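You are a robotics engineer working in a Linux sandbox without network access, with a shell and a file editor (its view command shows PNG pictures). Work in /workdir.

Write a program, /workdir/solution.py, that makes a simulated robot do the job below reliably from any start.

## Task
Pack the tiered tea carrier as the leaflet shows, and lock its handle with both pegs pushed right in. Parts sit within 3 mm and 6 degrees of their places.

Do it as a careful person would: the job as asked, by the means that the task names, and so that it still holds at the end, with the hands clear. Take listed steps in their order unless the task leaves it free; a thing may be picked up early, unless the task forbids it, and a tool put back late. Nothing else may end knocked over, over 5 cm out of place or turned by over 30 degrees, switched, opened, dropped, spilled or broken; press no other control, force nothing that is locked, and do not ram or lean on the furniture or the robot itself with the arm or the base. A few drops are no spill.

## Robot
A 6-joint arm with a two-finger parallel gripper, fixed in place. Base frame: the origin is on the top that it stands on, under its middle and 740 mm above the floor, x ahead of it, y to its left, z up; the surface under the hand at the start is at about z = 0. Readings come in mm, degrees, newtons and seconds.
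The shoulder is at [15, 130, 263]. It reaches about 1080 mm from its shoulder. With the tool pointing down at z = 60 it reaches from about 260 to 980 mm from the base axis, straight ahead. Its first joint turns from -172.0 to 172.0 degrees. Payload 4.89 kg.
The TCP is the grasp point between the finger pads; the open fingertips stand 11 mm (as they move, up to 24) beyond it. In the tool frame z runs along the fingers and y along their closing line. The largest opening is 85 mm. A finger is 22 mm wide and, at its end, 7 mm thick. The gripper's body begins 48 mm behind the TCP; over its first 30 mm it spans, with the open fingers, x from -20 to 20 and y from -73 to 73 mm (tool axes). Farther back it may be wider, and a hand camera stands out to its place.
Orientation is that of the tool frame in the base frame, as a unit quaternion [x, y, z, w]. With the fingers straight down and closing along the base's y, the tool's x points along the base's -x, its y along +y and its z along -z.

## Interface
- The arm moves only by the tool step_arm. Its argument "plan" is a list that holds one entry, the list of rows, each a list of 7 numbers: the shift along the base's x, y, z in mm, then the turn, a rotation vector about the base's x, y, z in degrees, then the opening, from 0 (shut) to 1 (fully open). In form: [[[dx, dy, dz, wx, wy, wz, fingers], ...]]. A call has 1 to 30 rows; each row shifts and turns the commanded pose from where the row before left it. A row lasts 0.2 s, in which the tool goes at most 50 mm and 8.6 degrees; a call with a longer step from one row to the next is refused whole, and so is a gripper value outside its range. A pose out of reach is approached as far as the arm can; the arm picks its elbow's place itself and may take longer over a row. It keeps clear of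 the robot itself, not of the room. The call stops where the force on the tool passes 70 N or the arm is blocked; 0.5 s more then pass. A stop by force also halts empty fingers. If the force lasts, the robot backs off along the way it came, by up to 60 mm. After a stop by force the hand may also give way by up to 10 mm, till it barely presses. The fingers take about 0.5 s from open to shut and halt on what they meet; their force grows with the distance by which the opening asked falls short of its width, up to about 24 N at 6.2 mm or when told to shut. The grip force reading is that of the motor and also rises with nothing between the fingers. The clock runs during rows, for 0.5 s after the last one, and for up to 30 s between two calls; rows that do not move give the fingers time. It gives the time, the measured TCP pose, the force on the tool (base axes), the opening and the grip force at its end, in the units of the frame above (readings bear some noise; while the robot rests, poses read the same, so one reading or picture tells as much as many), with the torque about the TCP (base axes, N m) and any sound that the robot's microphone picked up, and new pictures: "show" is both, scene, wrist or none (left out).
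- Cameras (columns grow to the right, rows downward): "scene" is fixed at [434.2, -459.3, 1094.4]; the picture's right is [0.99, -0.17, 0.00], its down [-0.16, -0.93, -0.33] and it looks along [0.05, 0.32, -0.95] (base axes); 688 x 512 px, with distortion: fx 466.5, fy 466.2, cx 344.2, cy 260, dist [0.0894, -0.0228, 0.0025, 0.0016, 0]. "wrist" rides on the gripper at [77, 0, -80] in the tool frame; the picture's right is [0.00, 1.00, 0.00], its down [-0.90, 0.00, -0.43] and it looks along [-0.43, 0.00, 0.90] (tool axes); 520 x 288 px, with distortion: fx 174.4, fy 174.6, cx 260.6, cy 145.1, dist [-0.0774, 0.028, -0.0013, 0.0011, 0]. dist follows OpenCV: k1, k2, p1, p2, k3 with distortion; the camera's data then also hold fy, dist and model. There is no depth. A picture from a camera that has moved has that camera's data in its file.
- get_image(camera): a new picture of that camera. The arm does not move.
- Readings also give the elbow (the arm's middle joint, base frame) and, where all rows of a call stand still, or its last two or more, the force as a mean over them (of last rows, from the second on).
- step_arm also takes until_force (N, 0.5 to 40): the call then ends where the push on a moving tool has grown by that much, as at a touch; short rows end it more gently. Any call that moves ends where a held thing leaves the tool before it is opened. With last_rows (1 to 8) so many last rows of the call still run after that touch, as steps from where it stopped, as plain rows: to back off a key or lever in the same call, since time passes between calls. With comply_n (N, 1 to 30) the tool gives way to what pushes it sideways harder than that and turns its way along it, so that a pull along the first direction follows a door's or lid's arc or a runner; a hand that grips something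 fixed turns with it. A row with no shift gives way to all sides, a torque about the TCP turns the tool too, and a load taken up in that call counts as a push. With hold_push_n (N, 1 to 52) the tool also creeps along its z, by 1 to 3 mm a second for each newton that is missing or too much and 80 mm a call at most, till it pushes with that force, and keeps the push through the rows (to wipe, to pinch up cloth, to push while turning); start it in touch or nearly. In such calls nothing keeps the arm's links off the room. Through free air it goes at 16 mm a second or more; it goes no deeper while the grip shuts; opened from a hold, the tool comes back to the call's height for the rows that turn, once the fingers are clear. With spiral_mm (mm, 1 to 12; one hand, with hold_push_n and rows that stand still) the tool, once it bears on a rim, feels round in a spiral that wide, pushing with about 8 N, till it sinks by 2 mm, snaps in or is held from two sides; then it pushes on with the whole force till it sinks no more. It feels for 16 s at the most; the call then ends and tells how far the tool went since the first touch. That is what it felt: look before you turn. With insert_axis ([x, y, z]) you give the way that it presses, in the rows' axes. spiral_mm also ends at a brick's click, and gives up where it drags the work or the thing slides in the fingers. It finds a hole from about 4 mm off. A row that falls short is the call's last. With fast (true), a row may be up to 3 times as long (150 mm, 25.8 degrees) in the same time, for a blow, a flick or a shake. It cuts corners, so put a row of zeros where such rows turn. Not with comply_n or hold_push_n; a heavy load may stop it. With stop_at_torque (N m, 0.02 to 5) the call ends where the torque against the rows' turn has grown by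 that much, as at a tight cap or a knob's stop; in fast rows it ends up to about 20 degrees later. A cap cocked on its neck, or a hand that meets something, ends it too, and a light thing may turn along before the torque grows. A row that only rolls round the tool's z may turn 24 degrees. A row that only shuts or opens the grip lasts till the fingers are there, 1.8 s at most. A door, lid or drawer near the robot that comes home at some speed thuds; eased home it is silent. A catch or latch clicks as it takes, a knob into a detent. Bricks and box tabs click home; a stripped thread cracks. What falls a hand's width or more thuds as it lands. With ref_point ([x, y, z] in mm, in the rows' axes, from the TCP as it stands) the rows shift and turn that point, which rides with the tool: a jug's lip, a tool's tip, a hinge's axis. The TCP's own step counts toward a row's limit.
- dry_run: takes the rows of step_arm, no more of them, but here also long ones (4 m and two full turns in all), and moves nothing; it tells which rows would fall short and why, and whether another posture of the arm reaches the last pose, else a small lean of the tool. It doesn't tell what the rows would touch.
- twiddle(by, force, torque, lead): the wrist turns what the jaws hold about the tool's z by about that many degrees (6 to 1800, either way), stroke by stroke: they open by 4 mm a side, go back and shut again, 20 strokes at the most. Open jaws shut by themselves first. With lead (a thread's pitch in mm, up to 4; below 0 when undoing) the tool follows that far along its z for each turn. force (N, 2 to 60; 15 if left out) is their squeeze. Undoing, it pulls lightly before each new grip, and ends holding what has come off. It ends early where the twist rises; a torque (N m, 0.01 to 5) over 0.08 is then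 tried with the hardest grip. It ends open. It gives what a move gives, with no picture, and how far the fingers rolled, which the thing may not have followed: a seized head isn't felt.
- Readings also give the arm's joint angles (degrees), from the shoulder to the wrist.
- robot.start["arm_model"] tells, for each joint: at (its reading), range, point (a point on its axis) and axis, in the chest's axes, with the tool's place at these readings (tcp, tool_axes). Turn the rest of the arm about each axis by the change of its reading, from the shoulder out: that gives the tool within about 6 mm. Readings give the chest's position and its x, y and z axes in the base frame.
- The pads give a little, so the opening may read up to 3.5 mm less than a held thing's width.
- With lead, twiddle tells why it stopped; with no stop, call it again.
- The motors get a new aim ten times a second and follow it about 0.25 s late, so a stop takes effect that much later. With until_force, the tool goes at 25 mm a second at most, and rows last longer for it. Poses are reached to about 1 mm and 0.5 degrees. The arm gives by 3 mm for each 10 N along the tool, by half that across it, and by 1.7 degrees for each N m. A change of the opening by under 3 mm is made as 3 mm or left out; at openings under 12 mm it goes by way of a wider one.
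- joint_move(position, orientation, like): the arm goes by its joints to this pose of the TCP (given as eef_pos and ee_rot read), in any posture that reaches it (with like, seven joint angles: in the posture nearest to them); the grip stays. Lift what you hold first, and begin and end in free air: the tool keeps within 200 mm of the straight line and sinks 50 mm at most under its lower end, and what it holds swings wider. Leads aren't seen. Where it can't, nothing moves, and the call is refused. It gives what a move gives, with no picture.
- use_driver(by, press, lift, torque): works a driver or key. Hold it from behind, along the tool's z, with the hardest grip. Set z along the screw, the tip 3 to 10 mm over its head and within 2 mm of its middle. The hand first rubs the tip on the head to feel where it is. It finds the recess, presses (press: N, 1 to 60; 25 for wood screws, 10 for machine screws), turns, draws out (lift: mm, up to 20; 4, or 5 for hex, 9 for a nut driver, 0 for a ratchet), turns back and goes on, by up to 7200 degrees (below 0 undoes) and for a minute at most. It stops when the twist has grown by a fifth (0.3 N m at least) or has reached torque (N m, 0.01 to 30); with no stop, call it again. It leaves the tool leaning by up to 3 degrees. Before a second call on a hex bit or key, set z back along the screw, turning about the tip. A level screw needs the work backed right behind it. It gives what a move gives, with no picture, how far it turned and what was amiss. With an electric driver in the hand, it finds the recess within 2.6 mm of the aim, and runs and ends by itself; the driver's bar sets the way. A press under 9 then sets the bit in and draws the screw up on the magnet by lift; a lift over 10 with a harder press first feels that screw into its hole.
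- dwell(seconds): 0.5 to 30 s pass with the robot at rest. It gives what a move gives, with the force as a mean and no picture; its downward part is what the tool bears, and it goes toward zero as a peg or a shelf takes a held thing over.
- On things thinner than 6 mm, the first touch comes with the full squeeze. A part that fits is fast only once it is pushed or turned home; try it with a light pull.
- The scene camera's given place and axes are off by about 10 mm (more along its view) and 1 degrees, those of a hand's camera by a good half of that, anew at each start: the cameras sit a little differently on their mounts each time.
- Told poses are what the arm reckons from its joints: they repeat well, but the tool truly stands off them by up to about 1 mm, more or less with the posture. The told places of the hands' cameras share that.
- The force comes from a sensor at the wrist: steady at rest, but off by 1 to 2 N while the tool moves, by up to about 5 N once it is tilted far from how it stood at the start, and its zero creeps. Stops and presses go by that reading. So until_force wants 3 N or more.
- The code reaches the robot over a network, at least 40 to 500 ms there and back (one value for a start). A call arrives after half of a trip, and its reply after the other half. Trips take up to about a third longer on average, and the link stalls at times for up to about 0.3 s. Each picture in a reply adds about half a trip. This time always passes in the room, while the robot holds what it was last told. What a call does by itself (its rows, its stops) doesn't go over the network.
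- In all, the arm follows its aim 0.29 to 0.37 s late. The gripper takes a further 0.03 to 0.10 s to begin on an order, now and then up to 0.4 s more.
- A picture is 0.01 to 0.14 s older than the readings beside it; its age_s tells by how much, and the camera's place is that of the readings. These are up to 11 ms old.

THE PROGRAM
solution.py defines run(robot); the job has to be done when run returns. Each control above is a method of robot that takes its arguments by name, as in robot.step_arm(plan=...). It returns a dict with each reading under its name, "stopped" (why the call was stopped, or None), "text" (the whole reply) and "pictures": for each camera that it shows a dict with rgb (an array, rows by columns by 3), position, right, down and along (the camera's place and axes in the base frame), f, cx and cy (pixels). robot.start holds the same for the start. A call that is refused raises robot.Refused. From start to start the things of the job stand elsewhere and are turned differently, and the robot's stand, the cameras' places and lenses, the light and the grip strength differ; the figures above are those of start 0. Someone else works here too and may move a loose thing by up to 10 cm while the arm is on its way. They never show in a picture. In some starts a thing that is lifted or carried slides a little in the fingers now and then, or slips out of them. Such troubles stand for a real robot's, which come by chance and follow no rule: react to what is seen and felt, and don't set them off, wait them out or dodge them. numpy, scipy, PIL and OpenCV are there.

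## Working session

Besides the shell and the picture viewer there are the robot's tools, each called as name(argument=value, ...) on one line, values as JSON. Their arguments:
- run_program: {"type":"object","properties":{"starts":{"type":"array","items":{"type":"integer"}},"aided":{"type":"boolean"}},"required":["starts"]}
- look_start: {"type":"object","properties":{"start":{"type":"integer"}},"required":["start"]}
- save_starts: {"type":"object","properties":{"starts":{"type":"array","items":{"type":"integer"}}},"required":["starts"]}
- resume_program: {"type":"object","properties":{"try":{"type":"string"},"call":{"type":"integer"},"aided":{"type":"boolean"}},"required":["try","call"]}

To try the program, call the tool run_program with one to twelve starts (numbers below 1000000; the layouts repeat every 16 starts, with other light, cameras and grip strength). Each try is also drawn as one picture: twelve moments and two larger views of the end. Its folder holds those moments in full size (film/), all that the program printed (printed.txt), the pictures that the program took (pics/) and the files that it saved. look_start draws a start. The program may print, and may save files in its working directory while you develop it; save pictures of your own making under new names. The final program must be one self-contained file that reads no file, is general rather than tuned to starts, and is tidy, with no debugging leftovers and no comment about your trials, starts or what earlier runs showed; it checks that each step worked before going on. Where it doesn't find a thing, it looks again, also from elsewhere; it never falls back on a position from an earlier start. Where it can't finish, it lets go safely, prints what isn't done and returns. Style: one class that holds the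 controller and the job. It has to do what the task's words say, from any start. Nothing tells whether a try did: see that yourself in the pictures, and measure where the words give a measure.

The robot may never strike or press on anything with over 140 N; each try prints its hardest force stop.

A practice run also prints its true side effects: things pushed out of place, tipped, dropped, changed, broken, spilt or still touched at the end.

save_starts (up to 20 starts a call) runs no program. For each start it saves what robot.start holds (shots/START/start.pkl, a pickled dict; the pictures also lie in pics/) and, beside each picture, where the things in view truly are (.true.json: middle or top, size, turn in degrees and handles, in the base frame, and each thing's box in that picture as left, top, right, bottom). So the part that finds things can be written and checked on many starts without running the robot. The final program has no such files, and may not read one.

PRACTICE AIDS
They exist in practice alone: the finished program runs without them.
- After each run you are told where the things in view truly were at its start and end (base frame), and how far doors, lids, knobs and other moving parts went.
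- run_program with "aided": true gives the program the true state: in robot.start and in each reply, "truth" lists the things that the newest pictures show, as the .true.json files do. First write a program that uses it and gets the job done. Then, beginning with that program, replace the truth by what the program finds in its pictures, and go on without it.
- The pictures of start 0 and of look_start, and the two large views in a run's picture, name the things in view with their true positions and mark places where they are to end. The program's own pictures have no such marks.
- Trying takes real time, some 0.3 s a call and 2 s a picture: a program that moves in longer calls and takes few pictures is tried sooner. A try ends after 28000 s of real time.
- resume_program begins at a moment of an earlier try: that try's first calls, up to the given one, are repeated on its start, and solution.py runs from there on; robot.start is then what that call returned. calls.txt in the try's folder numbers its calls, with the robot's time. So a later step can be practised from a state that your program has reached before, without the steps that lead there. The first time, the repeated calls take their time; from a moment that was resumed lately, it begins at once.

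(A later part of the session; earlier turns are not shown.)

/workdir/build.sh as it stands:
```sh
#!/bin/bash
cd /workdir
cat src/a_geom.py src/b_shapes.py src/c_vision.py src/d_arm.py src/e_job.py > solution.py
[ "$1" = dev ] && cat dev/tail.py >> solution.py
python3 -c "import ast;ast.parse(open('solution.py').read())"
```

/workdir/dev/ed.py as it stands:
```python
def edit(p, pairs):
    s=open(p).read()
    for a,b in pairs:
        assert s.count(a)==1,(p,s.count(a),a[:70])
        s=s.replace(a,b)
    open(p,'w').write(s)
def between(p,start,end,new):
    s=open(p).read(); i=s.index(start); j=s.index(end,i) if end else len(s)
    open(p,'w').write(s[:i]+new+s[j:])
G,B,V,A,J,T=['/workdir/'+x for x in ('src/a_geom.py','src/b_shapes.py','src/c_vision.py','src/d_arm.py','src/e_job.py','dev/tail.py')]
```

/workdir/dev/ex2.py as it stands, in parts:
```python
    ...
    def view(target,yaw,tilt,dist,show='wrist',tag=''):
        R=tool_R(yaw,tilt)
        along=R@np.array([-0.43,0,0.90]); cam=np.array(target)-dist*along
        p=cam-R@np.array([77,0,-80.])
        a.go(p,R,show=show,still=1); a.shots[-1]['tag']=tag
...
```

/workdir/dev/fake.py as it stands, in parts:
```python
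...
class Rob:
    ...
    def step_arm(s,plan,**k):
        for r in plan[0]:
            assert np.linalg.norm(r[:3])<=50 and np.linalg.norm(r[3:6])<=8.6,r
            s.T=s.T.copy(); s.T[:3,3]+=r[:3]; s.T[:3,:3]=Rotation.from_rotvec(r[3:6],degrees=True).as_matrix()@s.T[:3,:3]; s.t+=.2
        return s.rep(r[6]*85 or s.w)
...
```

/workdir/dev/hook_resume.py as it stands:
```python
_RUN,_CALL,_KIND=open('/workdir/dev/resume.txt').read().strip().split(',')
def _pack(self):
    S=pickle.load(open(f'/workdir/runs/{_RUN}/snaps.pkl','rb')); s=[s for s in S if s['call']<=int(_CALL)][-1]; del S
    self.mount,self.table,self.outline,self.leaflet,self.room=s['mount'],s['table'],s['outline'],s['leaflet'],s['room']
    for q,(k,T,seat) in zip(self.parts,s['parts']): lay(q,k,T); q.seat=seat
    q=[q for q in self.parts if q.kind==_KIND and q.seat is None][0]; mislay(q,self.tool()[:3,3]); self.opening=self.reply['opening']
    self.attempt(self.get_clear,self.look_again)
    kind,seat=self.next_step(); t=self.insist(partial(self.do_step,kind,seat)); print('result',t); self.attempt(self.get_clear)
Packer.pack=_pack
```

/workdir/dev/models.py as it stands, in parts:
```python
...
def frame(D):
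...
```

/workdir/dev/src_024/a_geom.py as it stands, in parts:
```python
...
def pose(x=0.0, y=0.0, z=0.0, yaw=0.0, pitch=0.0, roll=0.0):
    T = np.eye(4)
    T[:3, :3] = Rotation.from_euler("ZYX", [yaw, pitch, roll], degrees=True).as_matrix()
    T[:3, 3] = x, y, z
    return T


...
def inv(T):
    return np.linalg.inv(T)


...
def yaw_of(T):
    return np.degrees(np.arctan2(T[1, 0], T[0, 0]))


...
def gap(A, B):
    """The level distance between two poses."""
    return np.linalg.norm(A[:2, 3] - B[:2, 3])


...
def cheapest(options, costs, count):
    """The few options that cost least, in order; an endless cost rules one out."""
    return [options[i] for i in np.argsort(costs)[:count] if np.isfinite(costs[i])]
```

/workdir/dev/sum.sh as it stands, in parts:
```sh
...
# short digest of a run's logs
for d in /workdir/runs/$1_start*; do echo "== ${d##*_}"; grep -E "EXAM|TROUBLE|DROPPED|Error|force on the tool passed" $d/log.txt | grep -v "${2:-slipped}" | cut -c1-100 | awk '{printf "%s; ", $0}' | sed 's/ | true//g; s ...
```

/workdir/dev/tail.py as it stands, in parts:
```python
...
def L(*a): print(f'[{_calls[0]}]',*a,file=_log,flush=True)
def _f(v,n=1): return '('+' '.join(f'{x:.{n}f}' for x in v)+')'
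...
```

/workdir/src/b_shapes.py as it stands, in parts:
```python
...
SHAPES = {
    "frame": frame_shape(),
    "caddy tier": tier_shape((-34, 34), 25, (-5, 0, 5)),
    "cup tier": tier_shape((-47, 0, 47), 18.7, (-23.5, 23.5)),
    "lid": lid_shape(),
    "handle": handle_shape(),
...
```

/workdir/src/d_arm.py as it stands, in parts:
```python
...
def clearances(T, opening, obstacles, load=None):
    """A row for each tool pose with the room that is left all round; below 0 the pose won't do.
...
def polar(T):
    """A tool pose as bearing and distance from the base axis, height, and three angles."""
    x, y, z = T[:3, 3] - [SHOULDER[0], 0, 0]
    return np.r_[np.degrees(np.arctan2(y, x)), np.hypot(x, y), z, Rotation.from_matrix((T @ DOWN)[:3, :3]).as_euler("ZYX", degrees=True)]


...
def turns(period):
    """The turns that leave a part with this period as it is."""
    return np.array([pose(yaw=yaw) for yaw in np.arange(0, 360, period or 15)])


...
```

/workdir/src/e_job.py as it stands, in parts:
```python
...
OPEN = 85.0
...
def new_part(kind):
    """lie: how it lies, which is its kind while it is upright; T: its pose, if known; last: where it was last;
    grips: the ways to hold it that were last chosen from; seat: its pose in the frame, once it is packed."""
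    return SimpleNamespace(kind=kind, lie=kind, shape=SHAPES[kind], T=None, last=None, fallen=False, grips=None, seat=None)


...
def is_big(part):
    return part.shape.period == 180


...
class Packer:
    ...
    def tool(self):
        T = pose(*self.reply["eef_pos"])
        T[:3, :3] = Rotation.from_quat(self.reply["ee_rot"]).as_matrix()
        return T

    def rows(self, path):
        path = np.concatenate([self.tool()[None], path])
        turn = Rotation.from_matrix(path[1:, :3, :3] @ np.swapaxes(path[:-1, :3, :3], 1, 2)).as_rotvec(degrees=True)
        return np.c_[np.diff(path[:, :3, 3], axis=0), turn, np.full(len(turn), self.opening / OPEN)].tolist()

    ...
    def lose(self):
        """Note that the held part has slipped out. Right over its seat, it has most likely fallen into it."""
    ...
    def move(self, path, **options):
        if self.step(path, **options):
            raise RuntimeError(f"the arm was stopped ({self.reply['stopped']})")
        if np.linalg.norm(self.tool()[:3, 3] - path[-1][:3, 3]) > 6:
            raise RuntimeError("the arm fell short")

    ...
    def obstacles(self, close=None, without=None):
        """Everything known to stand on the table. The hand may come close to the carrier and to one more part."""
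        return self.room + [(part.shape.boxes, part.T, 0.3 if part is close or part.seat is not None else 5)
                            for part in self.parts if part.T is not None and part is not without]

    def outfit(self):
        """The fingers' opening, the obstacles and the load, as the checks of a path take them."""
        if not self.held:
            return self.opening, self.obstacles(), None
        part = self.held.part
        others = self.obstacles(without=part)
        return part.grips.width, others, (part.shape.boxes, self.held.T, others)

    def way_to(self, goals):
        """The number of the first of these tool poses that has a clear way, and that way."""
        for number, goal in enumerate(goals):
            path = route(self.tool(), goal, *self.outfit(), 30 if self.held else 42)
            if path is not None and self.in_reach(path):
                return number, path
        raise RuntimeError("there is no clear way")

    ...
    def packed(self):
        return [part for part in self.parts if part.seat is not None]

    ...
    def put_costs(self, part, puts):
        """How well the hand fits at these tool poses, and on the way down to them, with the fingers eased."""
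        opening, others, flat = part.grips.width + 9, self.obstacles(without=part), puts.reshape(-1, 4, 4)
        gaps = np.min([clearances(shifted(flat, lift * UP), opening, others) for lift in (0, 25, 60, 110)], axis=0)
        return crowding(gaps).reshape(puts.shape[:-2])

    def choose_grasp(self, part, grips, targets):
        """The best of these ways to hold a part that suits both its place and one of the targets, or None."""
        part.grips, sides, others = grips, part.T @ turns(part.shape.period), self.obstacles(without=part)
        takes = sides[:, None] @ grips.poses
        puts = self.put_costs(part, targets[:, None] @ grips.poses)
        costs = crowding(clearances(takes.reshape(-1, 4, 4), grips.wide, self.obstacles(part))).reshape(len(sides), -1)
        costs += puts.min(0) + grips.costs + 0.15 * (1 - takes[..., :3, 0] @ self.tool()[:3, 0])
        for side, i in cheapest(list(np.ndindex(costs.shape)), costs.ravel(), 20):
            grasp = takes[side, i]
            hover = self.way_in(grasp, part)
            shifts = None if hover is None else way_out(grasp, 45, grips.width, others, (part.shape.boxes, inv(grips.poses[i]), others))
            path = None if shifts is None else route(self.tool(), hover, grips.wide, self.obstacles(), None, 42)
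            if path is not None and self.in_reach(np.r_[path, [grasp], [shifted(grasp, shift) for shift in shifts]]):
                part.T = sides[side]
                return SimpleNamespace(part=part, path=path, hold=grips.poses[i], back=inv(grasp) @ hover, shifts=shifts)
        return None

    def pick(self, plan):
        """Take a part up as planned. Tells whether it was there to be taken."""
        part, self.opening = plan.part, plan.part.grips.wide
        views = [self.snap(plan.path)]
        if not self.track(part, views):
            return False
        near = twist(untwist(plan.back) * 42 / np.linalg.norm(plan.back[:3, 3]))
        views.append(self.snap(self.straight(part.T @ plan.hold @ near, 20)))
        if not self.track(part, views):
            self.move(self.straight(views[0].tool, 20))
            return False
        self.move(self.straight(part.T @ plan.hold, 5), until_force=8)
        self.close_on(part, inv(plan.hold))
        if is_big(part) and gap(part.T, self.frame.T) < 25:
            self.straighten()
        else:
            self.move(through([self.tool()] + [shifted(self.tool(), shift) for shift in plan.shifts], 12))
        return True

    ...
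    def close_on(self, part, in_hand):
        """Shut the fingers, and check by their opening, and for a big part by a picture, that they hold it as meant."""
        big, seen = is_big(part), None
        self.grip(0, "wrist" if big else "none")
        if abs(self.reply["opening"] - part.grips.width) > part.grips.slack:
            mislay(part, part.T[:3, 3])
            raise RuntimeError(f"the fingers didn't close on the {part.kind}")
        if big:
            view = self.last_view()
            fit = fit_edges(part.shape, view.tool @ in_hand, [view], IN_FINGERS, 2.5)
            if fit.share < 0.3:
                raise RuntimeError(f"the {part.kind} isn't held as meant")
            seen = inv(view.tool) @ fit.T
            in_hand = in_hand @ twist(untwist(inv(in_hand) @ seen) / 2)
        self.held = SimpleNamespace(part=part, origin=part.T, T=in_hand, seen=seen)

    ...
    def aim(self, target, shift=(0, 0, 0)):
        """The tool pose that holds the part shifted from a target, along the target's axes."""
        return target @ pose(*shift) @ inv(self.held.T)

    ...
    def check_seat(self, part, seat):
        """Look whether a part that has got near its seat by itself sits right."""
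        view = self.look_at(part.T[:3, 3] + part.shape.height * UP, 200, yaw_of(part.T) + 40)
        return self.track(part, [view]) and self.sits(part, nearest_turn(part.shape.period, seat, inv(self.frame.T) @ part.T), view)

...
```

```bash
cd /workdir && cat > /tmp/e.py <<'EOF'
exec(open('/workdir/dev/ed.py').read())
edit(J,[("""    grips: the ways to hold it that were last chosen from; seat: its pose in the frame, once it is packed.\"\"\"
    return SimpleNamespace(kind=kind, lie=kind, shape=SHAPES[kind], T=None, last=None, fallen=False, grips=None, seat=None)
""","""    grips: the ways to hold it that were last chosen from; misses: tool poses at which taking it has failed;
    seat: its pose in the frame, once it is packed.\"\"\"
    return SimpleNamespace(kind=kind, lie=kind, shape=SHAPES[kind], T=None, last=None, fallen=False, grips=None, misses=[], seat=None)
"""),
("""        for side, i in cheapest(list(np.ndindex""","""        costs += sum(2 * np.exp(-(((takes - miss) / [0.4, 0.4, 0.4, 30]) ** 2).sum((2, 3))) for miss in part.misses)
        for side, i in cheapest(list(np.ndindex"""),
("""        part, self.opening = plan.part, plan.part.grips.wide
""","""        part, self.opening = plan.part, plan.part.grips.wide
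        part.misses.append(part.T @ plan.hold)
"""),
("""        self.close_on(part, inv(plan.hold))
""","""        self.close_on(part, inv(plan.hold))
        part.misses.pop()
"""),
("""            if fit.share < 0.3:
                raise RuntimeError(f"the {part.kind} isn't held as meant")
            seen = inv(view.tool) @ fit.T
""","""            if fit.share < 0.15:
                raise RuntimeError(f"the {part.kind} isn't held as meant")
            seen = inv(view.tool) @ fit.T if fit.share > 0.4 else in_hand
"""),
("200, yaw_of(part.T) + 40)","200, polar(self.tool())[3] + 40)"),
])
EOF
python3 /tmp/e.py && grep -h "SEAT" runs/02[16]_start*/log.txt | sed 's/.*SEAT //; s/[()]/ /g' | awk '{n=NF; k=$1; if(n>8)k=$1"_"$2; z=$(n-4); if(!(k in lo)||z<lo[k])lo[k]=z; if(!(k in hi)||z>hi[k])hi[k]=z} END{for(k in lo)print k,lo[k],hi[k]}'; echo "026_start45,176,handle" > dev/resume.txt && cp dev/hook_resume.py dev/hook.py && ./build.sh dev; cat dev/hook_tilt.py
```

```text
lid -1.5 0.3
cup -5.2 0.2
cup_tier -0.6 0.7
green_caddy -2.2 -0.1
caddy_tier -0.6 0.8
handle -1.1 2.2
yellow_caddy -2.0 -0.2
_rng=np.random.default_rng(); _dropped=set(); _which={int(_rng.choice([2,3])),int(_rng.choice([5,6,7])),10,11}
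_bring=Packer.bring
def _drop_bring(self,seat,shift):
    part=self.held.part; n=len(self.packed())
    if n in _dropped or n not in _which: return _bring(self,seat,shift)
    _dropped.add(n)
    goals=[]
    for _ in range(300):
        a=_rng.uniform(0,6.3); r=_rng.uniform(130,220); p=self.frame.T[:3,3]+[r*np.cos(a),r*np.sin(a),_rng.uniform(70,110)]
        g=pose(*p,_rng.uniform(0,360),_rng.uniform(-60,-45),_rng.uniform(-35,35) if part.kind=='peg' else 0)@inv(self.held.T)
        if 400<polar(g)[1]<720 and clearances(g[None],OPEN,self.obstacles(without=part)).min()>5: goals.append(g)
    self.move(self.way_to(goals[:12])[1]); self.opening=OPEN
    self.reply=self.robot.step_arm(plan=[self.rows(np.array([self.tool()]*3))],show='none'); L('DROPPED',part.kind,_f(self.tool()[:3,3],0)); self.lose()
Packer.bring=_drop_bring
```

resume_program(try="026_start45", call=176, aided=true)

```text
start 45: the program ran to its end; ended at 631 s after 48 calls; force stops 0; side effects: none; picture: runs/027_start45/film.png
truly, at the start (base frame, mm): carrier frame middle [467.0, -342.0, 84.0], turned -95.0 degrees; caddy tier middle [656.0, -527.0, 26.0], turned -60.0 degrees; green tea caddy middle [821.0, -413.0, 17.0], turned 68.0 degrees; yellow tea caddy middle [940.0, -292.0, 17.0], turned 61.0 degrees; cup tier middle [743.0, -191.0, 26.0], turned -171.0 degrees; tasting cup middle [350.0, -196.0, 17.0], turned 61.0 degrees; tasting cup middle [249.0, -384.0, 17.0], turned -86.0 degrees; carrier lid middle [293.0, -59.0, 16.0], turned 179.0 degrees; carrier handle middle [509.0, -132.0, 26.0], turned 24.0 degrees; locking peg middle [359.0, -332.0, 10.0], turned 106.0 degrees; locking peg middle [269.0, -325.0, 10.0], turned 77.0 degrees
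truly, at the end (base frame, mm): carrier frame middle [467.0, -342.0, 84.0], turned -95.0 degrees; caddy tier middle [468.0, -342.0, 39.0], turned -95.0 degrees; cup tier middle [468.0, -342.0, 85.0], turned 86.0 degrees; carrier lid middle [468.0, -342.0, 121.0], turned -95.0 degrees; carrier handle middle [467.0, -342.0, 165.0], turned -95.0 degrees; locking peg middle [359.0, -332.0, 10.0], turned 106.0 degrees; locking peg middle [269.0, -325.0, 10.0], turned 77.0 degrees; tea carrier leaflet middle [257.0, -561.0, 133.0], turned 180.0 degrees
result None
```

```bash
cd /workdir && cut -c1-150 runs/027_start45/log.txt
```

```text
[15]  EXAM handle on its side 4 r0.73 tilt 101 z -0 | true tilt 103 z 15 err (1 0 -1)
[15] hunted handle on its side (485 -62 -0 -69 0)
[17] GRASP handle on its side 14 ('(-6 418 30 -159 0 13)', 1) cpu 0.8 t 538.2
[18]  track handle on its side True (0.0 0.0 0.0) False
[19]  track handle on its side True (0.0 0.0 0.0) False
[21]  closed 14.1
[26]  at (0.2 0.6 0.4) F (-0.9 -5.6 -1.7) stop
[30]  SET DOWN
[32] hunted handle (740 -94 0 26 0)
[33] GRASP handle 17.7 ('(-8 686 50 -154 -0 0)', 1) cpu 0.1 t 585.6
[34]  track handle True (-0.1 -0.1 -0.0) 0.4
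[35]  track handle True (-0.2 -0.1 0.1) 0.45
[37]  closed 17.7 (0.0 0.0 0.0) 0.41/142
[40]  slid -4.7 -0.2
[40]  carrier (0.0 -0.2 -0.2)(0.0 -0.0 -0.3) True 0.95/71
[43]  carrier (-0.0 -0.0 -0.3)(0.0 0.0 0.0) True 0.83/70
[45]  at (0.1 -0.2 1.1) F (0.7 -0.4 1.1) stop
[48]  carrier (0.4 0.3 -0.2)(0.0 -0.0 -0.0) True 0.89/93
[48]  SEAT handle (-0.2 -0.3 -0.0)(0.4 0.3 -0.1) 0.87
[48] real 107 cpu 22
```

View /workdir/runs/027_start45/film.png

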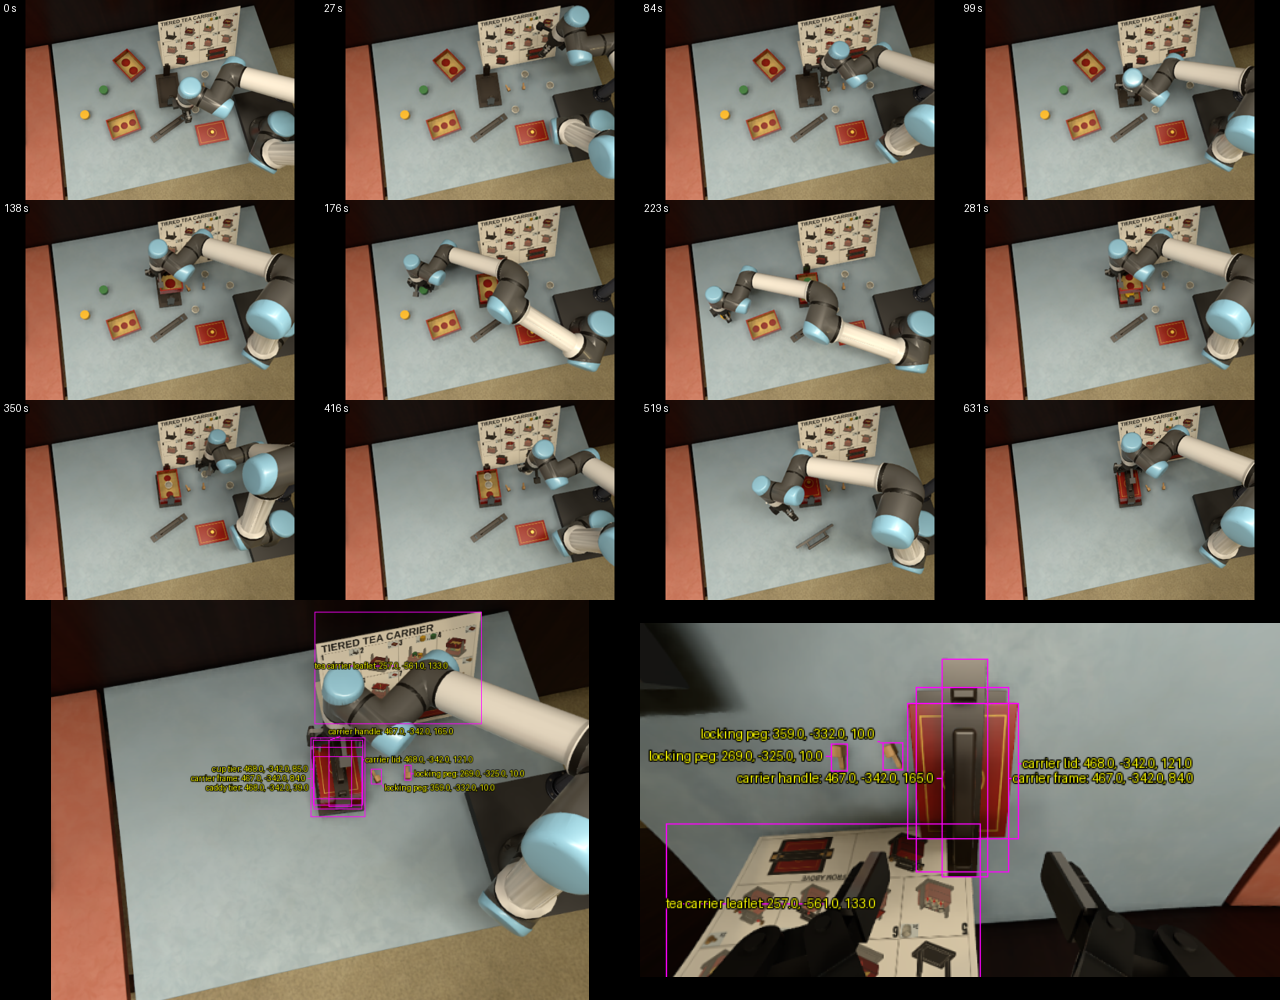

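```bash
cd /workdir && cp -r src dev/src_027 && for f in runs/0{0,1}*_start*/log.txt runs/02[16]_start*/log.txt; do grep -q DROPPED $f && continue; awk -v r=$(echo $f | cut -d/ -f2) '/ closed /{split($1,a,/[][]/); c=a[2]; n=0} / carrier \(/{n++} /held thing left/{split($1,a,/[][]/); match($0,/row [0-9]+/); row=substr($0,RSTART+4,RLENGTH-4); d=a[2]-c; getline; sub(/.*TROUBLE (the )?/,""); sub(/ slipped.*/,""); print r, $0, "calls+"d, "row",row, "hover",n}' $f; done | cut -c1-90 | awk '{printf "%s | ", $0}' | sed 's/_start/s/g; s/calls//g; s/ hover 0//g'; echo; ls -d runs/*_start* | cut -d/ -f2 | cut -d_ -f1 | uniq -c | awk '{printf "%s:%s ",$2,$1}'
```

```text
012s1 yellow caddy +65 row 27 hover 7 | 014s15 handle +1 row 6 | 014s17 cup tier +3 row 16 | 014s3 peg +1 row 6 | 014s3 peg +3 row 21 | 014s6 cup tier +1 row 6 | 014s6 peg +3 row 21 | 014s8 handle +1 row 6 | 018s0 caddy tier +5 row 15 hover 1 | 021s32 lid +3 row 10 | 021s34 lid +3 row 6 | 021s38 cup tier +3 row 7 | 021s40 peg +3 row 6 | 021s41 green caddy +3 row 15 | 021s41 green caddy +3 row 11 | 021s42 caddy tier +3 row 18 | 021s43 caddy tier +3 row 8 | 021s43 handle +1 row 6 | 026s45 handle +3 row 6 | 026s48 caddy tier +3 row 18 | 026s48 lid +1 row 6 | 026s55 peg +3 row 7 | 026s55 peg +3 row 8 | 026s59 green caddy +3 row 26 | 026s59 handle +3 row 6 | 
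002:1 003:1 005:1 006:8 007:8 008:1 009:1 010:1 011:4 012:12 013:2 014:12 015:6 016:8 017:6 018:6 019:6 020:6 021:12 022:6 023:1 024:1 025:1 026:12 027:1 
```

```bash
cd /workdir && cat > dev/hook_big.py <<'EOF'
import collections
_rng=np.random.default_rng(); _n=collections.Counter()
_bring=Packer.bring
def _drop_bring(self,seat,shift):
    part=self.held.part; k=part.kind
    if not is_big(part) or _n[k]>=(3 if k=='handle' else 2): return _bring(self,seat,shift)
    _n[k]+=1
    if k=='handle' and _n[k]>1:
        goals=[]
        for _ in range(400):
            a=_rng.uniform(0,6.3); r=_rng.uniform(130,260); p=self.frame.T[:3,3]+[r*np.cos(a),r*np.sin(a),_rng.uniform(45,70)]
            g=pose(*p,_rng.uniform(0,360),0,_rng.choice([-60,60]))@inv(self.held.T)
            if 400<polar(g)[1]<720 and clearances(g[None],*self.outfit()).min()>5 and clearances(g[None],OPEN,self.obstacles(without=part)).min()>3: goals.append(g)
        self.move(self.way_to(goals[:12])[1]); self.opening=OPEN
        self.reply=self.robot.step_arm(plan=[self.rows(np.array([self.tool()]*3+[self.tool()@pose(z=-20*i) for i in (1,2,3)]))],show='none'); L('DROPPED side',_f(self.tool()[:3,3],0)); self.lose()
    seats=seat@turns(part.shape.period); seats=cheapest(seats,self.put_costs(part,self.frame.T@seats@inv(self.held.T)),6)
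    if not seats: return _bring(self,seat,shift)
    path=self.way_to([self.aim(self.frame.T@s,shift) for s in seats])[1]
    i=int(_rng.integers(3,len(path))); rows=np.array(self.rows(np.r_[path,[path[-1]]*3][:i+3])); rows[i:,6]=min(1,(part.grips.width+30)/OPEN); rows=rows.tolist()
    if len(rows)>30: self.reply=self.robot.step_arm(plan=[rows[:-30][:30]],show='none'); rows=rows[-30:]
    self.reply=self.robot.step_arm(plan=[rows],show='none'); self.opening=rows[-1][6]*OPEN
    L('DROPPED',k,round(gap(path[i]@self.held.T,self.frame.T)),round((path[i]@self.held.T)[2,3])); self.lose()
Packer.bring=_drop_bring
EOF
cp dev/hook_big.py dev/hook.py && ./build.sh dev && rm -rf runs/00*_start* runs/01[0-3]_start*
```

```text
(no output)
```

run_program(starts=[16,18,19,21,23,26,27,29], aided=true)

```text
start 16: the program ran to its end; ended at 867 s after 291 calls; force stops 0; side effects: none; picture: runs/028_start16/film.png
truly, at the start (base frame, mm): carrier frame middle [523.0, -25.0, 84.0], turned 46.0 degrees; caddy tier middle [413.0, 185.0, 26.0], turned -90.0 degrees; green tea caddy middle [337.0, -29.0, 17.0], turned -76.0 degrees; yellow tea caddy middle [260.0, 300.0, 17.0], turned 5.0 degrees; cup tier middle [218.0, 104.0, 26.0], turned -40.0 degrees; tasting cup middle [729.0, -484.0, 17.0], turned 174.0 degrees; tasting cup middle [691.0, -370.0, 17.0], turned -94.0 degrees; tasting cup middle [798.0, -224.0, 17.0], turned 94.0 degrees; carrier lid middle [719.0, -125.0, 16.0], turned 136.0 degrees; carrier handle middle [317.0, -134.0, 26.0], turned 133.0 degrees; locking peg middle [458.0, -195.0, 10.0], turned 52.0 degrees; locking peg middle [533.0, -195.0, 10.0], turned -171.0 degrees
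truly, at the end (base frame, mm): carrier frame middle [527.0, -20.0, 84.0], turned 99.0 degrees; caddy tier middle [497.0, -440.0, 26.0], turned 120.0 degrees; green tea caddy middle [337.0, -29.0, 17.0], turned -76.0 degrees; yellow tea caddy middle [260.0, 300.0, 17.0], turned 5.0 degrees; cup tier middle [218.0, 104.0, 26.0], turned -40.0 degrees; tasting cup middle [729.0, -484.0, 17.0], turned 174.0 degrees; tasting cup middle [691.0, -370.0, 17.0], turned -94.0 degrees; tasting cup middle [798.0, -224.0, 17.0], turned 94.0 degrees; carrier lid middle [719.0, -125.0, 16.0], turned 136.0 degrees; carrier handle middle [317.0, -134.0, 26.0], turned 133.0 degrees; locking peg middle [458.0, -195.0, 10.0], turned 52.0 degrees; locking peg middle [533.0, -195.0, 10.0], turned -171.0 degrees; tea carrier leaflet middle [850.0, 45.0, 133.0], turned -49.0 degrees
Not done, because the carrier can't be made out. Still to be packed: caddy tier, green caddy, yellow caddy, cup tier, cup, cup, cup, lid, handle, peg, peg.

start 18: the program ran to its end; ended at 842 s after 1101 calls; force stops 0; side effects: tc handle was dropped, not set down; tc lid was dropped, not set down; tc high was dropped, not set down; tc low was dropped, not set down; picture: runs/028_start18/film.png
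truly, at the start (base frame, mm): carrier frame middle [526.0, -50.0, 84.0], turned 37.0 degrees; caddy tier middle [454.0, 126.0, 26.0], turned -149.0 degrees; green tea caddy middle [168.0, 248.0, 17.0], turned 143.0 degrees; yellow tea caddy middle [416.0, 263.0, 17.0], turned -148.0 degrees; cup tier middle [234.0, -16.0, 26.0], turned -41.0 degrees; tasting cup middle [624.0, -353.0, 17.0], turned 40.0 degrees; tasting cup middle [749.0, -435.0, 17.0], turned 125.0 degrees; tasting cup middle [804.0, -327.0, 17.0], turned 40.0 degrees; carrier lid middle [755.0, -155.0, 16.0], turned -118.0 degrees; carrier handle middle [460.0, -197.0, 26.0], turned -50.0 degrees; locking peg middle [583.0, -157.0, 10.0], turned 28.0 degrees; locking peg middle [644.0, -276.0, 10.0], turned -114.0 degrees
truly, at the end (base frame, mm): carrier frame middle [571.0, 6.0, 84.0], turned 38.0 degrees; caddy tier middle [571.0, 6.0, 39.0], turned 38.0 degrees; cup tier middle [571.0, 6.0, 85.0], turned 37.0 degrees; carrier lid middle [571.0, 6.0, 121.0], turned 37.0 degrees; carrier handle middle [631.0, -147.0, 26.0], turned -109.0 degrees; locking peg middle [644.0, -276.0, 10.0], turned -114.0 degrees; tea carrier leaflet middle [909.0, -5.0, 133.0], turned -45.0 degrees
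Not done, because the handle can't be found. Still to be packed: handle, peg, peg.

start 19: the program ran to its end; ended at 468 s after 170 calls; force stops 0; side effects: none; picture: runs/028_start19/film.png
truly, at the start (base frame, mm): carrier frame middle [483.0, 305.0, 84.0], turned 133.0 degrees; caddy tier middle [251.0, 415.0, 26.0], turned -170.0 degrees; green tea caddy middle [-31.0, 213.0, 17.0], turned -30.0 degrees; yellow tea caddy middle [6.0, 314.0, 17.0], turned -121.0 degrees; cup tier middle [237.0, 195.0, 26.0], turned -30.0 degrees; tasting cup middle [677.0, 467.0, 17.0], turned 163.0 degrees; tasting cup middle [893.0, 194.0, 17.0], turned -128.0 degrees; tasting cup middle [686.0, 56.0, 17.0], turned 2.0 degrees; carrier lid middle [902.0, 412.0, 16.0], turned 141.0 degrees; carrier handle middle [524.0, 101.0, 26.0], turned -5.0 degrees; locking peg middle [718.0, 378.0, 10.0], turned -27.0 degrees; locking peg middle [813.0, 231.0, 10.0], turned 99.0 degrees
truly, at the end (base frame, mm): carrier frame middle [482.0, 302.0, 84.0], turned 135.0 degrees; caddy tier middle [484.0, 305.0, 72.0], turned 135.0 degrees; green tea caddy middle [-31.0, 213.0, 17.0], turned -30.0 degrees; yellow tea caddy middle [6.0, 314.0, 17.0], turned -121.0 degrees; cup tier middle [237.0, 195.0, 26.0], turned -30.0 degrees; tasting cup middle [677.0, 467.0, 17.0], turned 163.0 degrees; tasting cup middle [893.0, 194.0, 17.0], turned -128.0 degrees; tasting cup middle [686.0, 56.0, 17.0], turned 2.0 degrees; carrier lid middle [902.0, 412.0, 16.0], turned 141.0 degrees; carrier handle middle [524.0, 101.0, 26.0], turned -5.0 degrees; locking peg middle [718.0, 378.0, 10.0], turned -27.0 degrees; locking peg middle [813.0, 231.0, 10.0], turned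 99.0 degrees; tea carrier leaflet middle [771.0, 635.0, 133.0], turned -2.0 degrees
Not done, because the caddy tier is wedged between the posts. Still to be packed: caddy tier, green caddy, yellow caddy, cup tier, cup, cup, cup, lid, handle, peg, peg.

start 21: the program ran to its end; ended at 1199 s after 487 calls; force stops 0; side effects: tc high was dropped, not set down; tc low was dropped, not set down; tc lid was dropped, not set down; tc handle was dropped, not set down; picture: runs/028_start21/film.png
truly, at the start (base frame, mm): carrier frame middle [587.0, -134.0, 84.0], turned 56.0 degrees; caddy tier middle [526.0, 83.0, 26.0], turned -37.0 degrees; green tea caddy middle [398.0, 180.0, 17.0], turned 97.0 degrees; yellow tea caddy middle [317.0, 111.0, 17.0], turned -75.0 degrees; cup tier middle [318.0, -71.0, 26.0], turned -45.0 degrees; tasting cup middle [794.0, -316.0, 17.0], turned -103.0 degrees; tasting cup middle [826.0, -513.0, 17.0], turned -115.0 degrees; tasting cup middle [941.0, -426.0, 17.0], turned -158.0 degrees; carrier lid middle [623.0, -417.0, 16.0], turned 148.0 degrees; carrier handle middle [353.0, -367.0, 26.0], turned 145.0 degrees; locking peg middle [516.0, -289.0, 10.0], turned 34.0 degrees; locking peg middle [672.0, -300.0, 10.0], turned 138.0 degrees
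truly, at the end (base frame, mm): carrier frame middle [587.0, -134.0, 84.0], turned 56.0 degrees; caddy tier middle [588.0, -134.0, 39.0], turned -124.0 degrees; cup tier middle [588.0, -133.0, 85.0], turned 56.0 degrees; carrier lid middle [587.0, -133.0, 121.0], turned -123.0 degrees; carrier handle middle [586.0, -134.0, 165.0], turned -124.0 degrees; locking peg middle [538.0, -208.0, 161.0], turned -124.0 degrees; locking peg middle [636.0, -61.0, 161.0], turned 57.0 degrees

start 23: the program ran to its end; ended at 3704 s after 1410 calls; force stops 0; side effects: none; picture: runs/028_start23/film.png
truly, at the start (base frame, mm): carrier frame middle [454.0, -368.0, 84.0], turned -161.0 degrees; caddy tier middle [466.0, -166.0, 26.0], turned -82.0 degrees; green tea caddy middle [2.0, -381.0, 17.0], turned 154.0 degrees; yellow tea caddy middle [326.0, -173.0, 17.0], turned 177.0 degrees; cup tier middle [212.0, -228.0, 26.0], turned -87.0 degrees; tasting cup middle [296.0, -954.0, 17.0], turned 171.0 degrees; tasting cup middle [105.0, -877.0, 17.0], turned -33.0 degrees; tasting cup middle [12.0, -676.0, 17.0], turned 92.0 degrees; carrier lid middle [318.0, -625.0, 16.0], turned -7.0 degrees; carrier handle middle [118.0, -459.0, 26.0], turned -111.0 degrees; locking peg middle [244.0, -510.0, 10.0], turned 120.0 degrees; locking peg middle [285.0, -738.0, 10.0], turned 83.0 degrees
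truly, at the end (base frame, mm): carrier frame middle [456.0, -373.0, 84.0], turned -163.0 degrees; caddy tier middle [456.0, -373.0, 39.0], turned -163.0 degrees; cup tier middle [457.0, -372.0, 85.0], turned 17.0 degrees; tasting cup middle [502.0, -358.0, 84.0], turned -109.0 degrees; tasting cup middle [411.0, -386.0, 84.0], turned 3.0 degrees; tasting cup middle [457.0, -371.0, 84.0], turned 54.0 degrees; carrier lid middle [481.0, -467.0, 73.0], turned 107.0 degrees; carrier handle middle [118.0, -459.0, 26.0], turned -111.0 degrees; locking peg middle [244.0, -510.0, 10.0], turned 120.0 degrees; locking peg middle [285.0, -738.0, 10.0], turned 83.0 degrees
Not done, because the lid can't be found. Still to be packed: lid, handle, peg, peg.

start 26: the program ran to its end; ended at 1925 s after 791 calls; force stops 0; side effects: tc high was dropped, not set down; tc lid was dropped, not set down; tc low was dropped, not set down; picture: runs/028_start26/film.png
truly, at the start (base frame, mm): carrier frame middle [657.0, 384.0, 84.0], turned 85.0 degrees; caddy tier middle [303.0, 432.0, 26.0], turned -130.0 degrees; green tea caddy middle [-6.0, 252.0, 17.0], turned -24.0 degrees; yellow tea caddy middle [33.0, 354.0, 17.0], turned 132.0 degrees; cup tier middle [206.0, 172.0, 26.0], turned -25.0 degrees; tasting cup middle [871.0, 12.0, 17.0], turned 20.0 degrees; tasting cup middle [853.0, 318.0, 17.0], turned -140.0 degrees; tasting cup middle [910.0, 200.0, 17.0], turned -65.0 degrees; carrier lid middle [671.0, 36.0, 16.0], turned -162.0 degrees; carrier handle middle [479.0, 149.0, 26.0], turned 76.0 degrees; locking peg middle [635.0, 178.0, 10.0], turned -100.0 degrees; locking peg middle [791.0, 281.0, 10.0], turned 59.0 degrees
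truly, at the end (base frame, mm): carrier frame middle [657.0, 385.0, 84.0], turned 85.0 degrees; caddy tier middle [657.0, 385.0, 39.0], turned -95.0 degrees; cup tier middle [657.0, 385.0, 85.0], turned 85.0 degrees; tasting cup middle [662.0, 432.0, 84.0], turned -146.0 degrees; tasting cup middle [658.0, 385.0, 84.0], turned -169.0 degrees; tasting cup middle [653.0, 339.0, 84.0], turned -50.0 degrees; carrier lid middle [659.0, 256.0, 55.0], turned 13.0 degrees; carrier handle middle [479.0, 149.0, 26.0], turned 76.0 degrees; locking peg middle [635.0, 178.0, 10.0], turned -100.0 degrees; locking peg middle [791.0, 281.0, 10.0], turned 59.0 degrees; tea carrier leaflet middle [749.0, 611.0, 133.0], turned 1.0 degrees
Not done, because the lid can't be found. Still to be packed: lid, handle, peg, peg.

start 27: the program ran to its end; ended at 962 s after 367 calls; force stops 0; side effects: tc low was dropped, not set down; tc lid was dropped, not set down; tc handle was dropped, not set down; tc high was dropped, not set down; picture: runs/028_start27/film.png
truly, at the start (base frame, mm): carrier frame middle [378.0, 370.0, 84.0], turned 98.0 degrees; caddy tier middle [150.0, 360.0, 26.0], turned 2.0 degrees; green tea caddy middle [-45.0, 277.0, 17.0], turned 85.0 degrees; yellow tea caddy middle [301.0, 548.0, 17.0], turned 138.0 degrees; cup tier middle [124.0, 194.0, 26.0], turned 17.0 degrees; tasting cup middle [557.0, -19.0, 17.0], turned -173.0 degrees; tasting cup middle [871.0, 255.0, 17.0], turned 61.0 degrees; tasting cup middle [508.0, 236.0, 17.0], turned 177.0 degrees; carrier lid middle [808.0, 412.0, 16.0], turned -103.0 degrees; carrier handle middle [366.0, 101.0, 26.0], turned 126.0 degrees; locking peg middle [573.0, 265.0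, 10.0], turned 178.0 degrees; locking peg middle [645.0, 353.0, 10.0], turned -30.0 degrees
truly, at the end (base frame, mm): carrier frame middle [378.0, 370.0, 84.0], turned 98.0 degrees; caddy tier middle [378.0, 370.0, 39.0], turned -82.0 degrees; cup tier middle [377.0, 370.0, 85.0], turned -82.0 degrees; carrier lid middle [378.0, 370.0, 121.0], turned 98.0 degrees; carrier handle middle [397.0, 239.0, 26.0], turned 11.0 degrees; locking peg middle [595.0, 273.0, 10.0], turned -168.0 degrees; locking peg middle [645.0, 353.0, 10.0], turned -30.0 degrees
Not done, because there is no way to hold the handle. Still to be packed: handle, peg, peg.

start 29: the program ran to its end; ended at 1734 s after 720 calls; force stops 0; side effects: tc high was dropped, not set down; tc lid was dropped, not set down; tc low was dropped, not set down; picture: runs/028_start29/film.png
truly, at the start (base frame, mm): carrier frame middle [467.0, -342.0, 84.0], turned -95.0 degrees; caddy tier middle [656.0, -527.0, 26.0], turned -60.0 degrees; green tea caddy middle [821.0, -413.0, 17.0], turned 68.0 degrees; yellow tea caddy middle [940.0, -292.0, 17.0], turned 61.0 degrees; cup tier middle [743.0, -191.0, 26.0], turned -171.0 degrees; tasting cup middle [350.0, -196.0, 17.0], turned 61.0 degrees; tasting cup middle [131.0, -292.0, 17.0], turned 116.0 degrees; tasting cup middle [249.0, -384.0, 17.0], turned -86.0 degrees; carrier lid middle [293.0, -59.0, 16.0], turned 179.0 degrees; carrier handle middle [509.0, -132.0, 26.0], turned 24.0 degrees; locking peg middle [359.0, -332.0, 10.0], turned 106.0 degrees; locking peg middle [269.0, -325.0, 10.0], turned 77.0 degrees
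truly, at the end (base frame, mm): carrier frame middle [465.0, -341.0, 84.0], turned -95.0 degrees; caddy tier middle [464.0, -341.0, 39.0], turned -95.0 degrees; cup tier middle [464.0, -341.0, 85.0], turned -94.0 degrees; carrier lid middle [464.0, -341.0, 121.0], turned 86.0 degrees; carrier handle middle [465.0, -340.0, 165.0], turned -95.0 degrees; locking peg middle [472.0, -253.0, 161.0], turned 85.0 degrees; locking peg middle [458.0, -429.0, 161.0], turned -95.0 degrees
```

```bash
cd /workdir && for s in 16 18 19 23 26 27; do echo "== $s"; grep -E "DROPPED|EXAM|TROUBLE|hunted" runs/028_start$s/log.txt | grep -v "slipped" | sed 's/ | true//g; s/EXAM//g; s/TROUBLE the/!/g; s/DROPPED/D/g; s/ 4 r/ r/g; s/  */ /g' | cut -c1-75 > /tmp/l.txt; n=$(grep -n "\] D " /tmp/l.txt | tail -1 | cut -d: -f1); tail -n +$n /tmp/l.txt | head -9 | tr '\n' ';'; echo; done; grep -c DROPPED runs/028_start*/log.txt | tr '\n' ' '; python3 - <<'EOF'
import cv2,numpy as np
ims=[]
for s in (16,18,19,23,26,27):
    im=cv2.imread(f'/workdir/runs/028_start{s}/film.png')[600:1000]
    im=cv2.resize(im,None,fx=0.7,fy=0.7,interpolation=cv2.INTER_AREA); cv2.putText(im,str(s),(4,20),0,0.7,(0,255,255),2); ims.append(im)
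cv2.imwrite('/workdir/v/a.png',np.vstack([np.hstack(ims[i:i+2]) for i in (0,2,4)]))
EOF
```

```text
== 16
[55] D caddy tier 51 194;[61] hunted caddy tier (507 -37 17 154 1);[98] ! carrier can't be made out;[102] hunted caddy tier (497 -440 -0 60 0);[136] ! carrier can't be made out;[140] hunted caddy tier (497 -439 -0 60 0);[174] ! carrier can't be made out;[178] hunted caddy tier (498 -440 -0 60 0);[212] ! carrier can't be made out;
== 18
[305] D side (704 -173 112);[317] !re is no clear way;[325] !re is no clear way;[334] !re is no clear way;[342] !re is no clear way;[350] !re is no clear way;[358] !re is no clear way;[366] !re is no clear way;[374] !re is no clear way;
== 19
[55] D caddy tier 0 192;[72] caddy tier r0.84 tilt 25 z 45 tilt 25 z 68 err (-0 1 -0);[80] ! caddy tier is wedged between the posts;[96] handle r0.86 tilt 1 z 0 tilt 0 z 26 err (1 1 0);[112] caddy tier r0.87 tilt 26 z 46 tilt 26 z 69 err (0 1 -0);[112] hunted caddy tier (478 318 46 135 26);[120] ! caddy tier is wedged between the posts;[132] ! caddy tier is wedged between the posts;[144] ! caddy tier is wedged between the posts;
== 23
[639] D lid 67 192;[656] lid r0.52 tilt 3 z 40 tilt 57 z 73 err (-6 48 -18);[662] lid r0.43 tilt 2 z 26 tilt 57 z 73 err (-18 41 -32);[669] lid r0.37 tilt 1 z 1 tilt 57 z 73 err (3 20 -56);[683] !re is no clear way;[702] lid r0.57 tilt 54 z 65 tilt 57 z 73 err (-6 4 1);[702] hunted lid (471 -451 65 -66 54);[718] lid r0.39 tilt 25 z 37 tilt 57 z 73 err (-14 31 -22);[724] lid r0.40 tilt 37 z 52 tilt 57 z 73 err (-13 21 -8);
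== 26
[214] D lid 164 191;[230] lid r0.35 tilt 12 z 18 tilt 66 z 55 err (-30 24 -22);[236] lid r0.34 tilt 5 z 17 tilt 66 z 55 err (204 348 -22);[274] lid r0.39 tilt 11 z 17 tilt 66 z 55 err (17 60 -23);[287] lid r0.16 tilt 1 z 2 tilt 66 z 55 err (192 268 -37);[287] ! lid can't be found;[303] lid r0.34 tilt 8 z 13 tilt 66 z 55 err (4 20 -27);[322] lid r0.45 tilt 17 z 23 tilt 66 z 55 err (-5 28 -17);[340] lid r0.44 tilt 4 z 10 tilt 66 z 55 err (-3 30 -30);
== 27
[316] D handle 126 191;[322] hunted handle (397 239 -0 11 0);[323] !re is no way to hold the handle;[329] hunted handle (397 240 -0 11 0);[330] !re is no way to hold the handle;[336] hunted handle (397 239 -0 11 0);[337] !re is no way to hold the handle;[343] hunted handle (397 240 -0 11 0);[344] !re is no way to hold the handle;
runs/028_start16/log.txt:2 runs/028_start18/log.txt:8 runs/028_start19/log.txt:2 runs/028_start21/log.txt:9 runs/028_start23/log.txt:5 runs/028_start26/log.txt:5 runs/028_start27/log.txt:7 runs/028_start29/log.txt:9 
```

View /workdir/v/a.png

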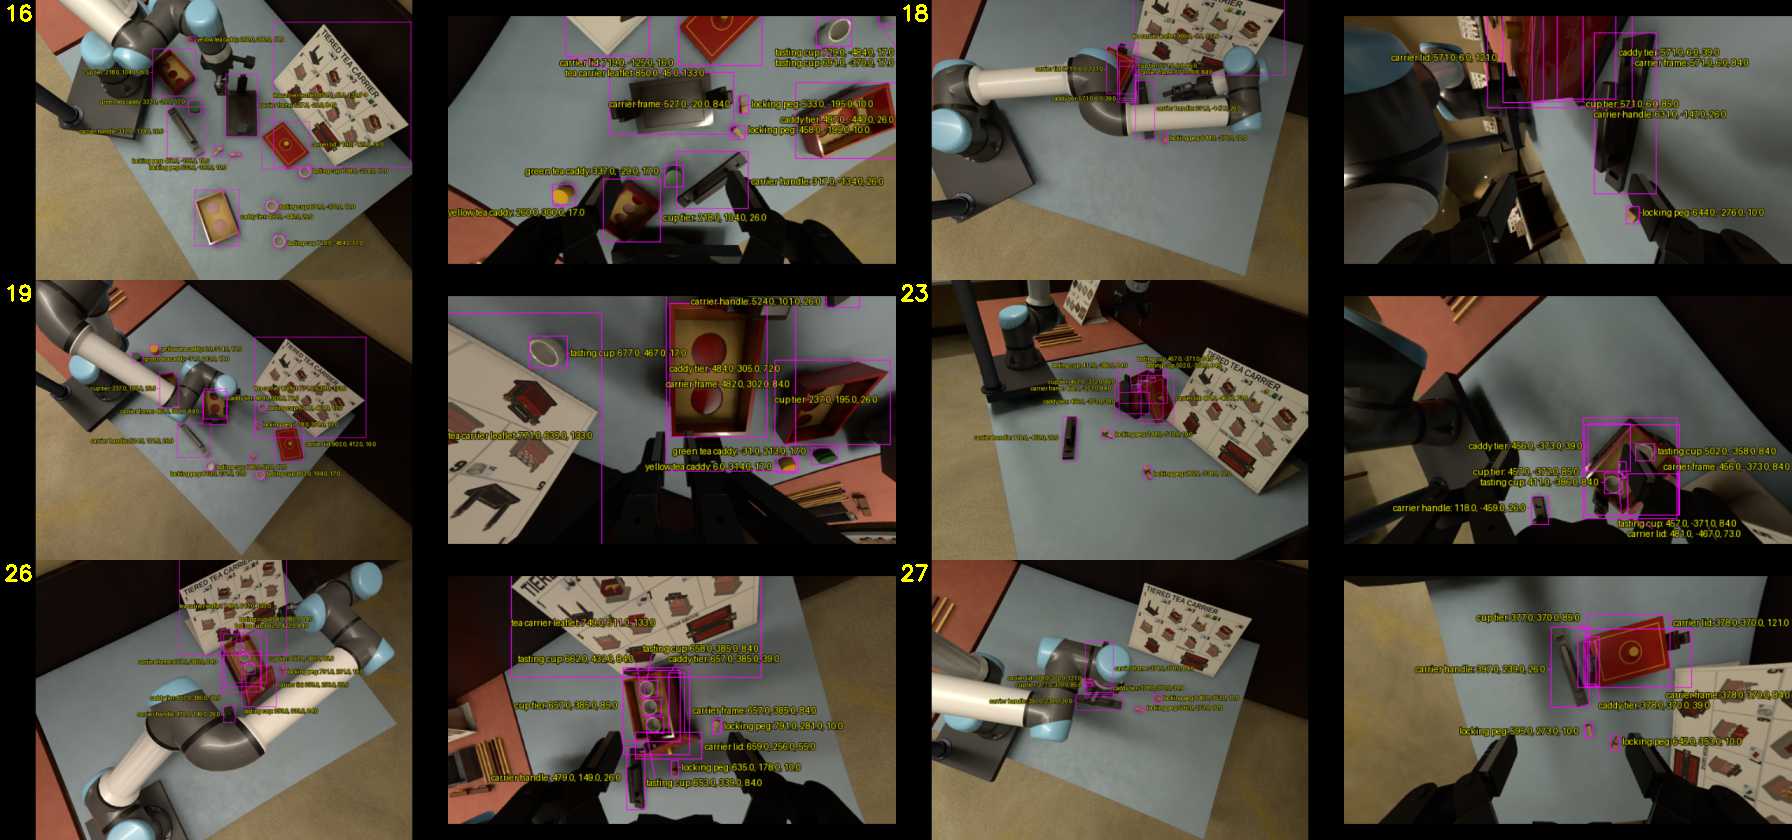

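```bash
cd /workdir/dev && export OMP_NUM_THREADS=1 OPENBLAS_NUM_THREADS=1 && sed -n '/^\[55\] DROPPED/,/^\[75\]/p' ../runs/028_start16/log.txt | cut -c1-120 | head -14; sed -n '/^\[305\] DROPPED/,/^\[318\]/p' ../runs/028_start18/log.txt | cut -c1-200 | head -8;  sed -n '/^\[702\] hunted/,/^\[718\]/p' ../runs/028_start23/log.txt | cut -c1-120 | head; sed -n 303,320p ../runs/028_start18/calls.txt | tr '\n' ';'; ls ../runs/028_start18 ../runs/028_start18/film | tr '\n' ' '
```

```text
[55] DROPPED caddy tier 51 194
[55] TROUBLE the caddy tier slipped out of the fingers
[59]  track peg True (-0.7 -1.2 -1.7) 0.79
[59]  track peg True (-0.2 -0.6 2.0) 0.79
[61] hunted caddy tier (507 -37 17 154 1)
[63]  track caddy tier True (0.0 0.4 -0.1) 0.73
[63]  carrier (-0.6 -0.2 -0.1)(-0.0 0.0 0.0) True 0.89/127
[63]  SEAT caddy tier (18.7 -3.0 4.6)(0.1 0.2 -71.9) 0.94
[64] GRASP caddy tier 6 ('(1 469 63 154 8 -0)', 1) cpu 0.3 t 207.0
[65]  track caddy tier True (-0.1 -0.4 0.1) 0.74
[66]  track caddy tier True (-0.1 0.1 0.1) 0.72
[68]  closed 6.0 (0.5 -0.3 -0.3) 0.73/81
[72]  carrier (0.0 -0.0 0.0)(0.0 -0.0 0.0) False 0.01/52
[74]  carrier (0.0 -0.0 0.0)(0.0 -0.0 0.0) False 0.08/160
[305] DROPPED side (704 -173 112)
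[305] TROUBLE the handle slipped out of the fingers
[306]   dry: would fall short: row 1 (row 1: joint 3 at its end (1 is at the shoulder); short by 90.0 mm and 0.0 degrees; no clear posture reaches the last pose from here; it does with the tool turned
[307]   dry: would fall short: row 1 (row 1: joint 3 at its end (1 is at the shoulder); short by 30.0 mm and 0.0 degrees; no clear posture reaches the last pose from here; it does with the tool turned
[310]   dry: would fall short: row 2, 4, 6 (row 2: joint 3 at its end (1 is at the shoulder); short by 9.0 mm and 0.0 degrees; another posture of the arm reaches the last pose)
[311]   dry: would fall short: row 2, 4, 6 (row 2: joint 3 at its end (1 is at the shoulder); short by 9.0 mm and 0.0 degrees; another posture of the arm reaches the last pose)
[312]   dry: would fall short: row 2, 4, 6 (row 2: joint 3 at its end (1 is at the shoulder); short by 9.0 mm and 0.0 degrees; another posture of the arm reaches the last pose)
[313]   dry: would fall short: row 2, 4, 6 (row 2: joint 3 at its end (1 is at the shoulder); short by 9.0 mm and 0.0 degrees; another posture of the arm reaches the last pose)
[702] hunted lid (471 -451 65 -66 54)
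[703] GRASP lid 20 ('(-49 637 91 168 -10 -48)', 1) cpu 0.2 t 1830.5
[704]  track lid True (6.6 -1.2 -7.1) 0.3
[705]  track lid False False False
[718]  EXAM lid 4 r0.39 tilt 25 z 37 | true tilt 57 z 73 err (-14 31 -22)
303 755.5 s step_arm;304 756.4 s step_arm;305 758.9 s step_arm;306 759.2 s dry_run;307 759.5 s dry_run;308 759.8 s dry_run;309 761.6 s step_arm;310 761.7 s dry_run;311 761.8 s dry_run;312 761.8 s dry_run;313 761.9 s dry_run;314 762.0 s dry_run;315 762.0 s dry_run;316 762.1 s dry_run;317 762.2 s dry_run;318 762.3 s dry_run;319 762.3 s dry_run;320 762.4 s dry_run;../runs/028_start18: calls.txt film film.png log.txt pics printed.txt snaps.pkl solution.py  ../runs/028_start18/film: 00_0s.png 01_42s.png 02_94s.png 03_141s.png 04_185s.png 05_261s.png 06_329s.png 07_458s.png 08_570s.png 09_707s.png 10_814s.png 11_842s.png 
```

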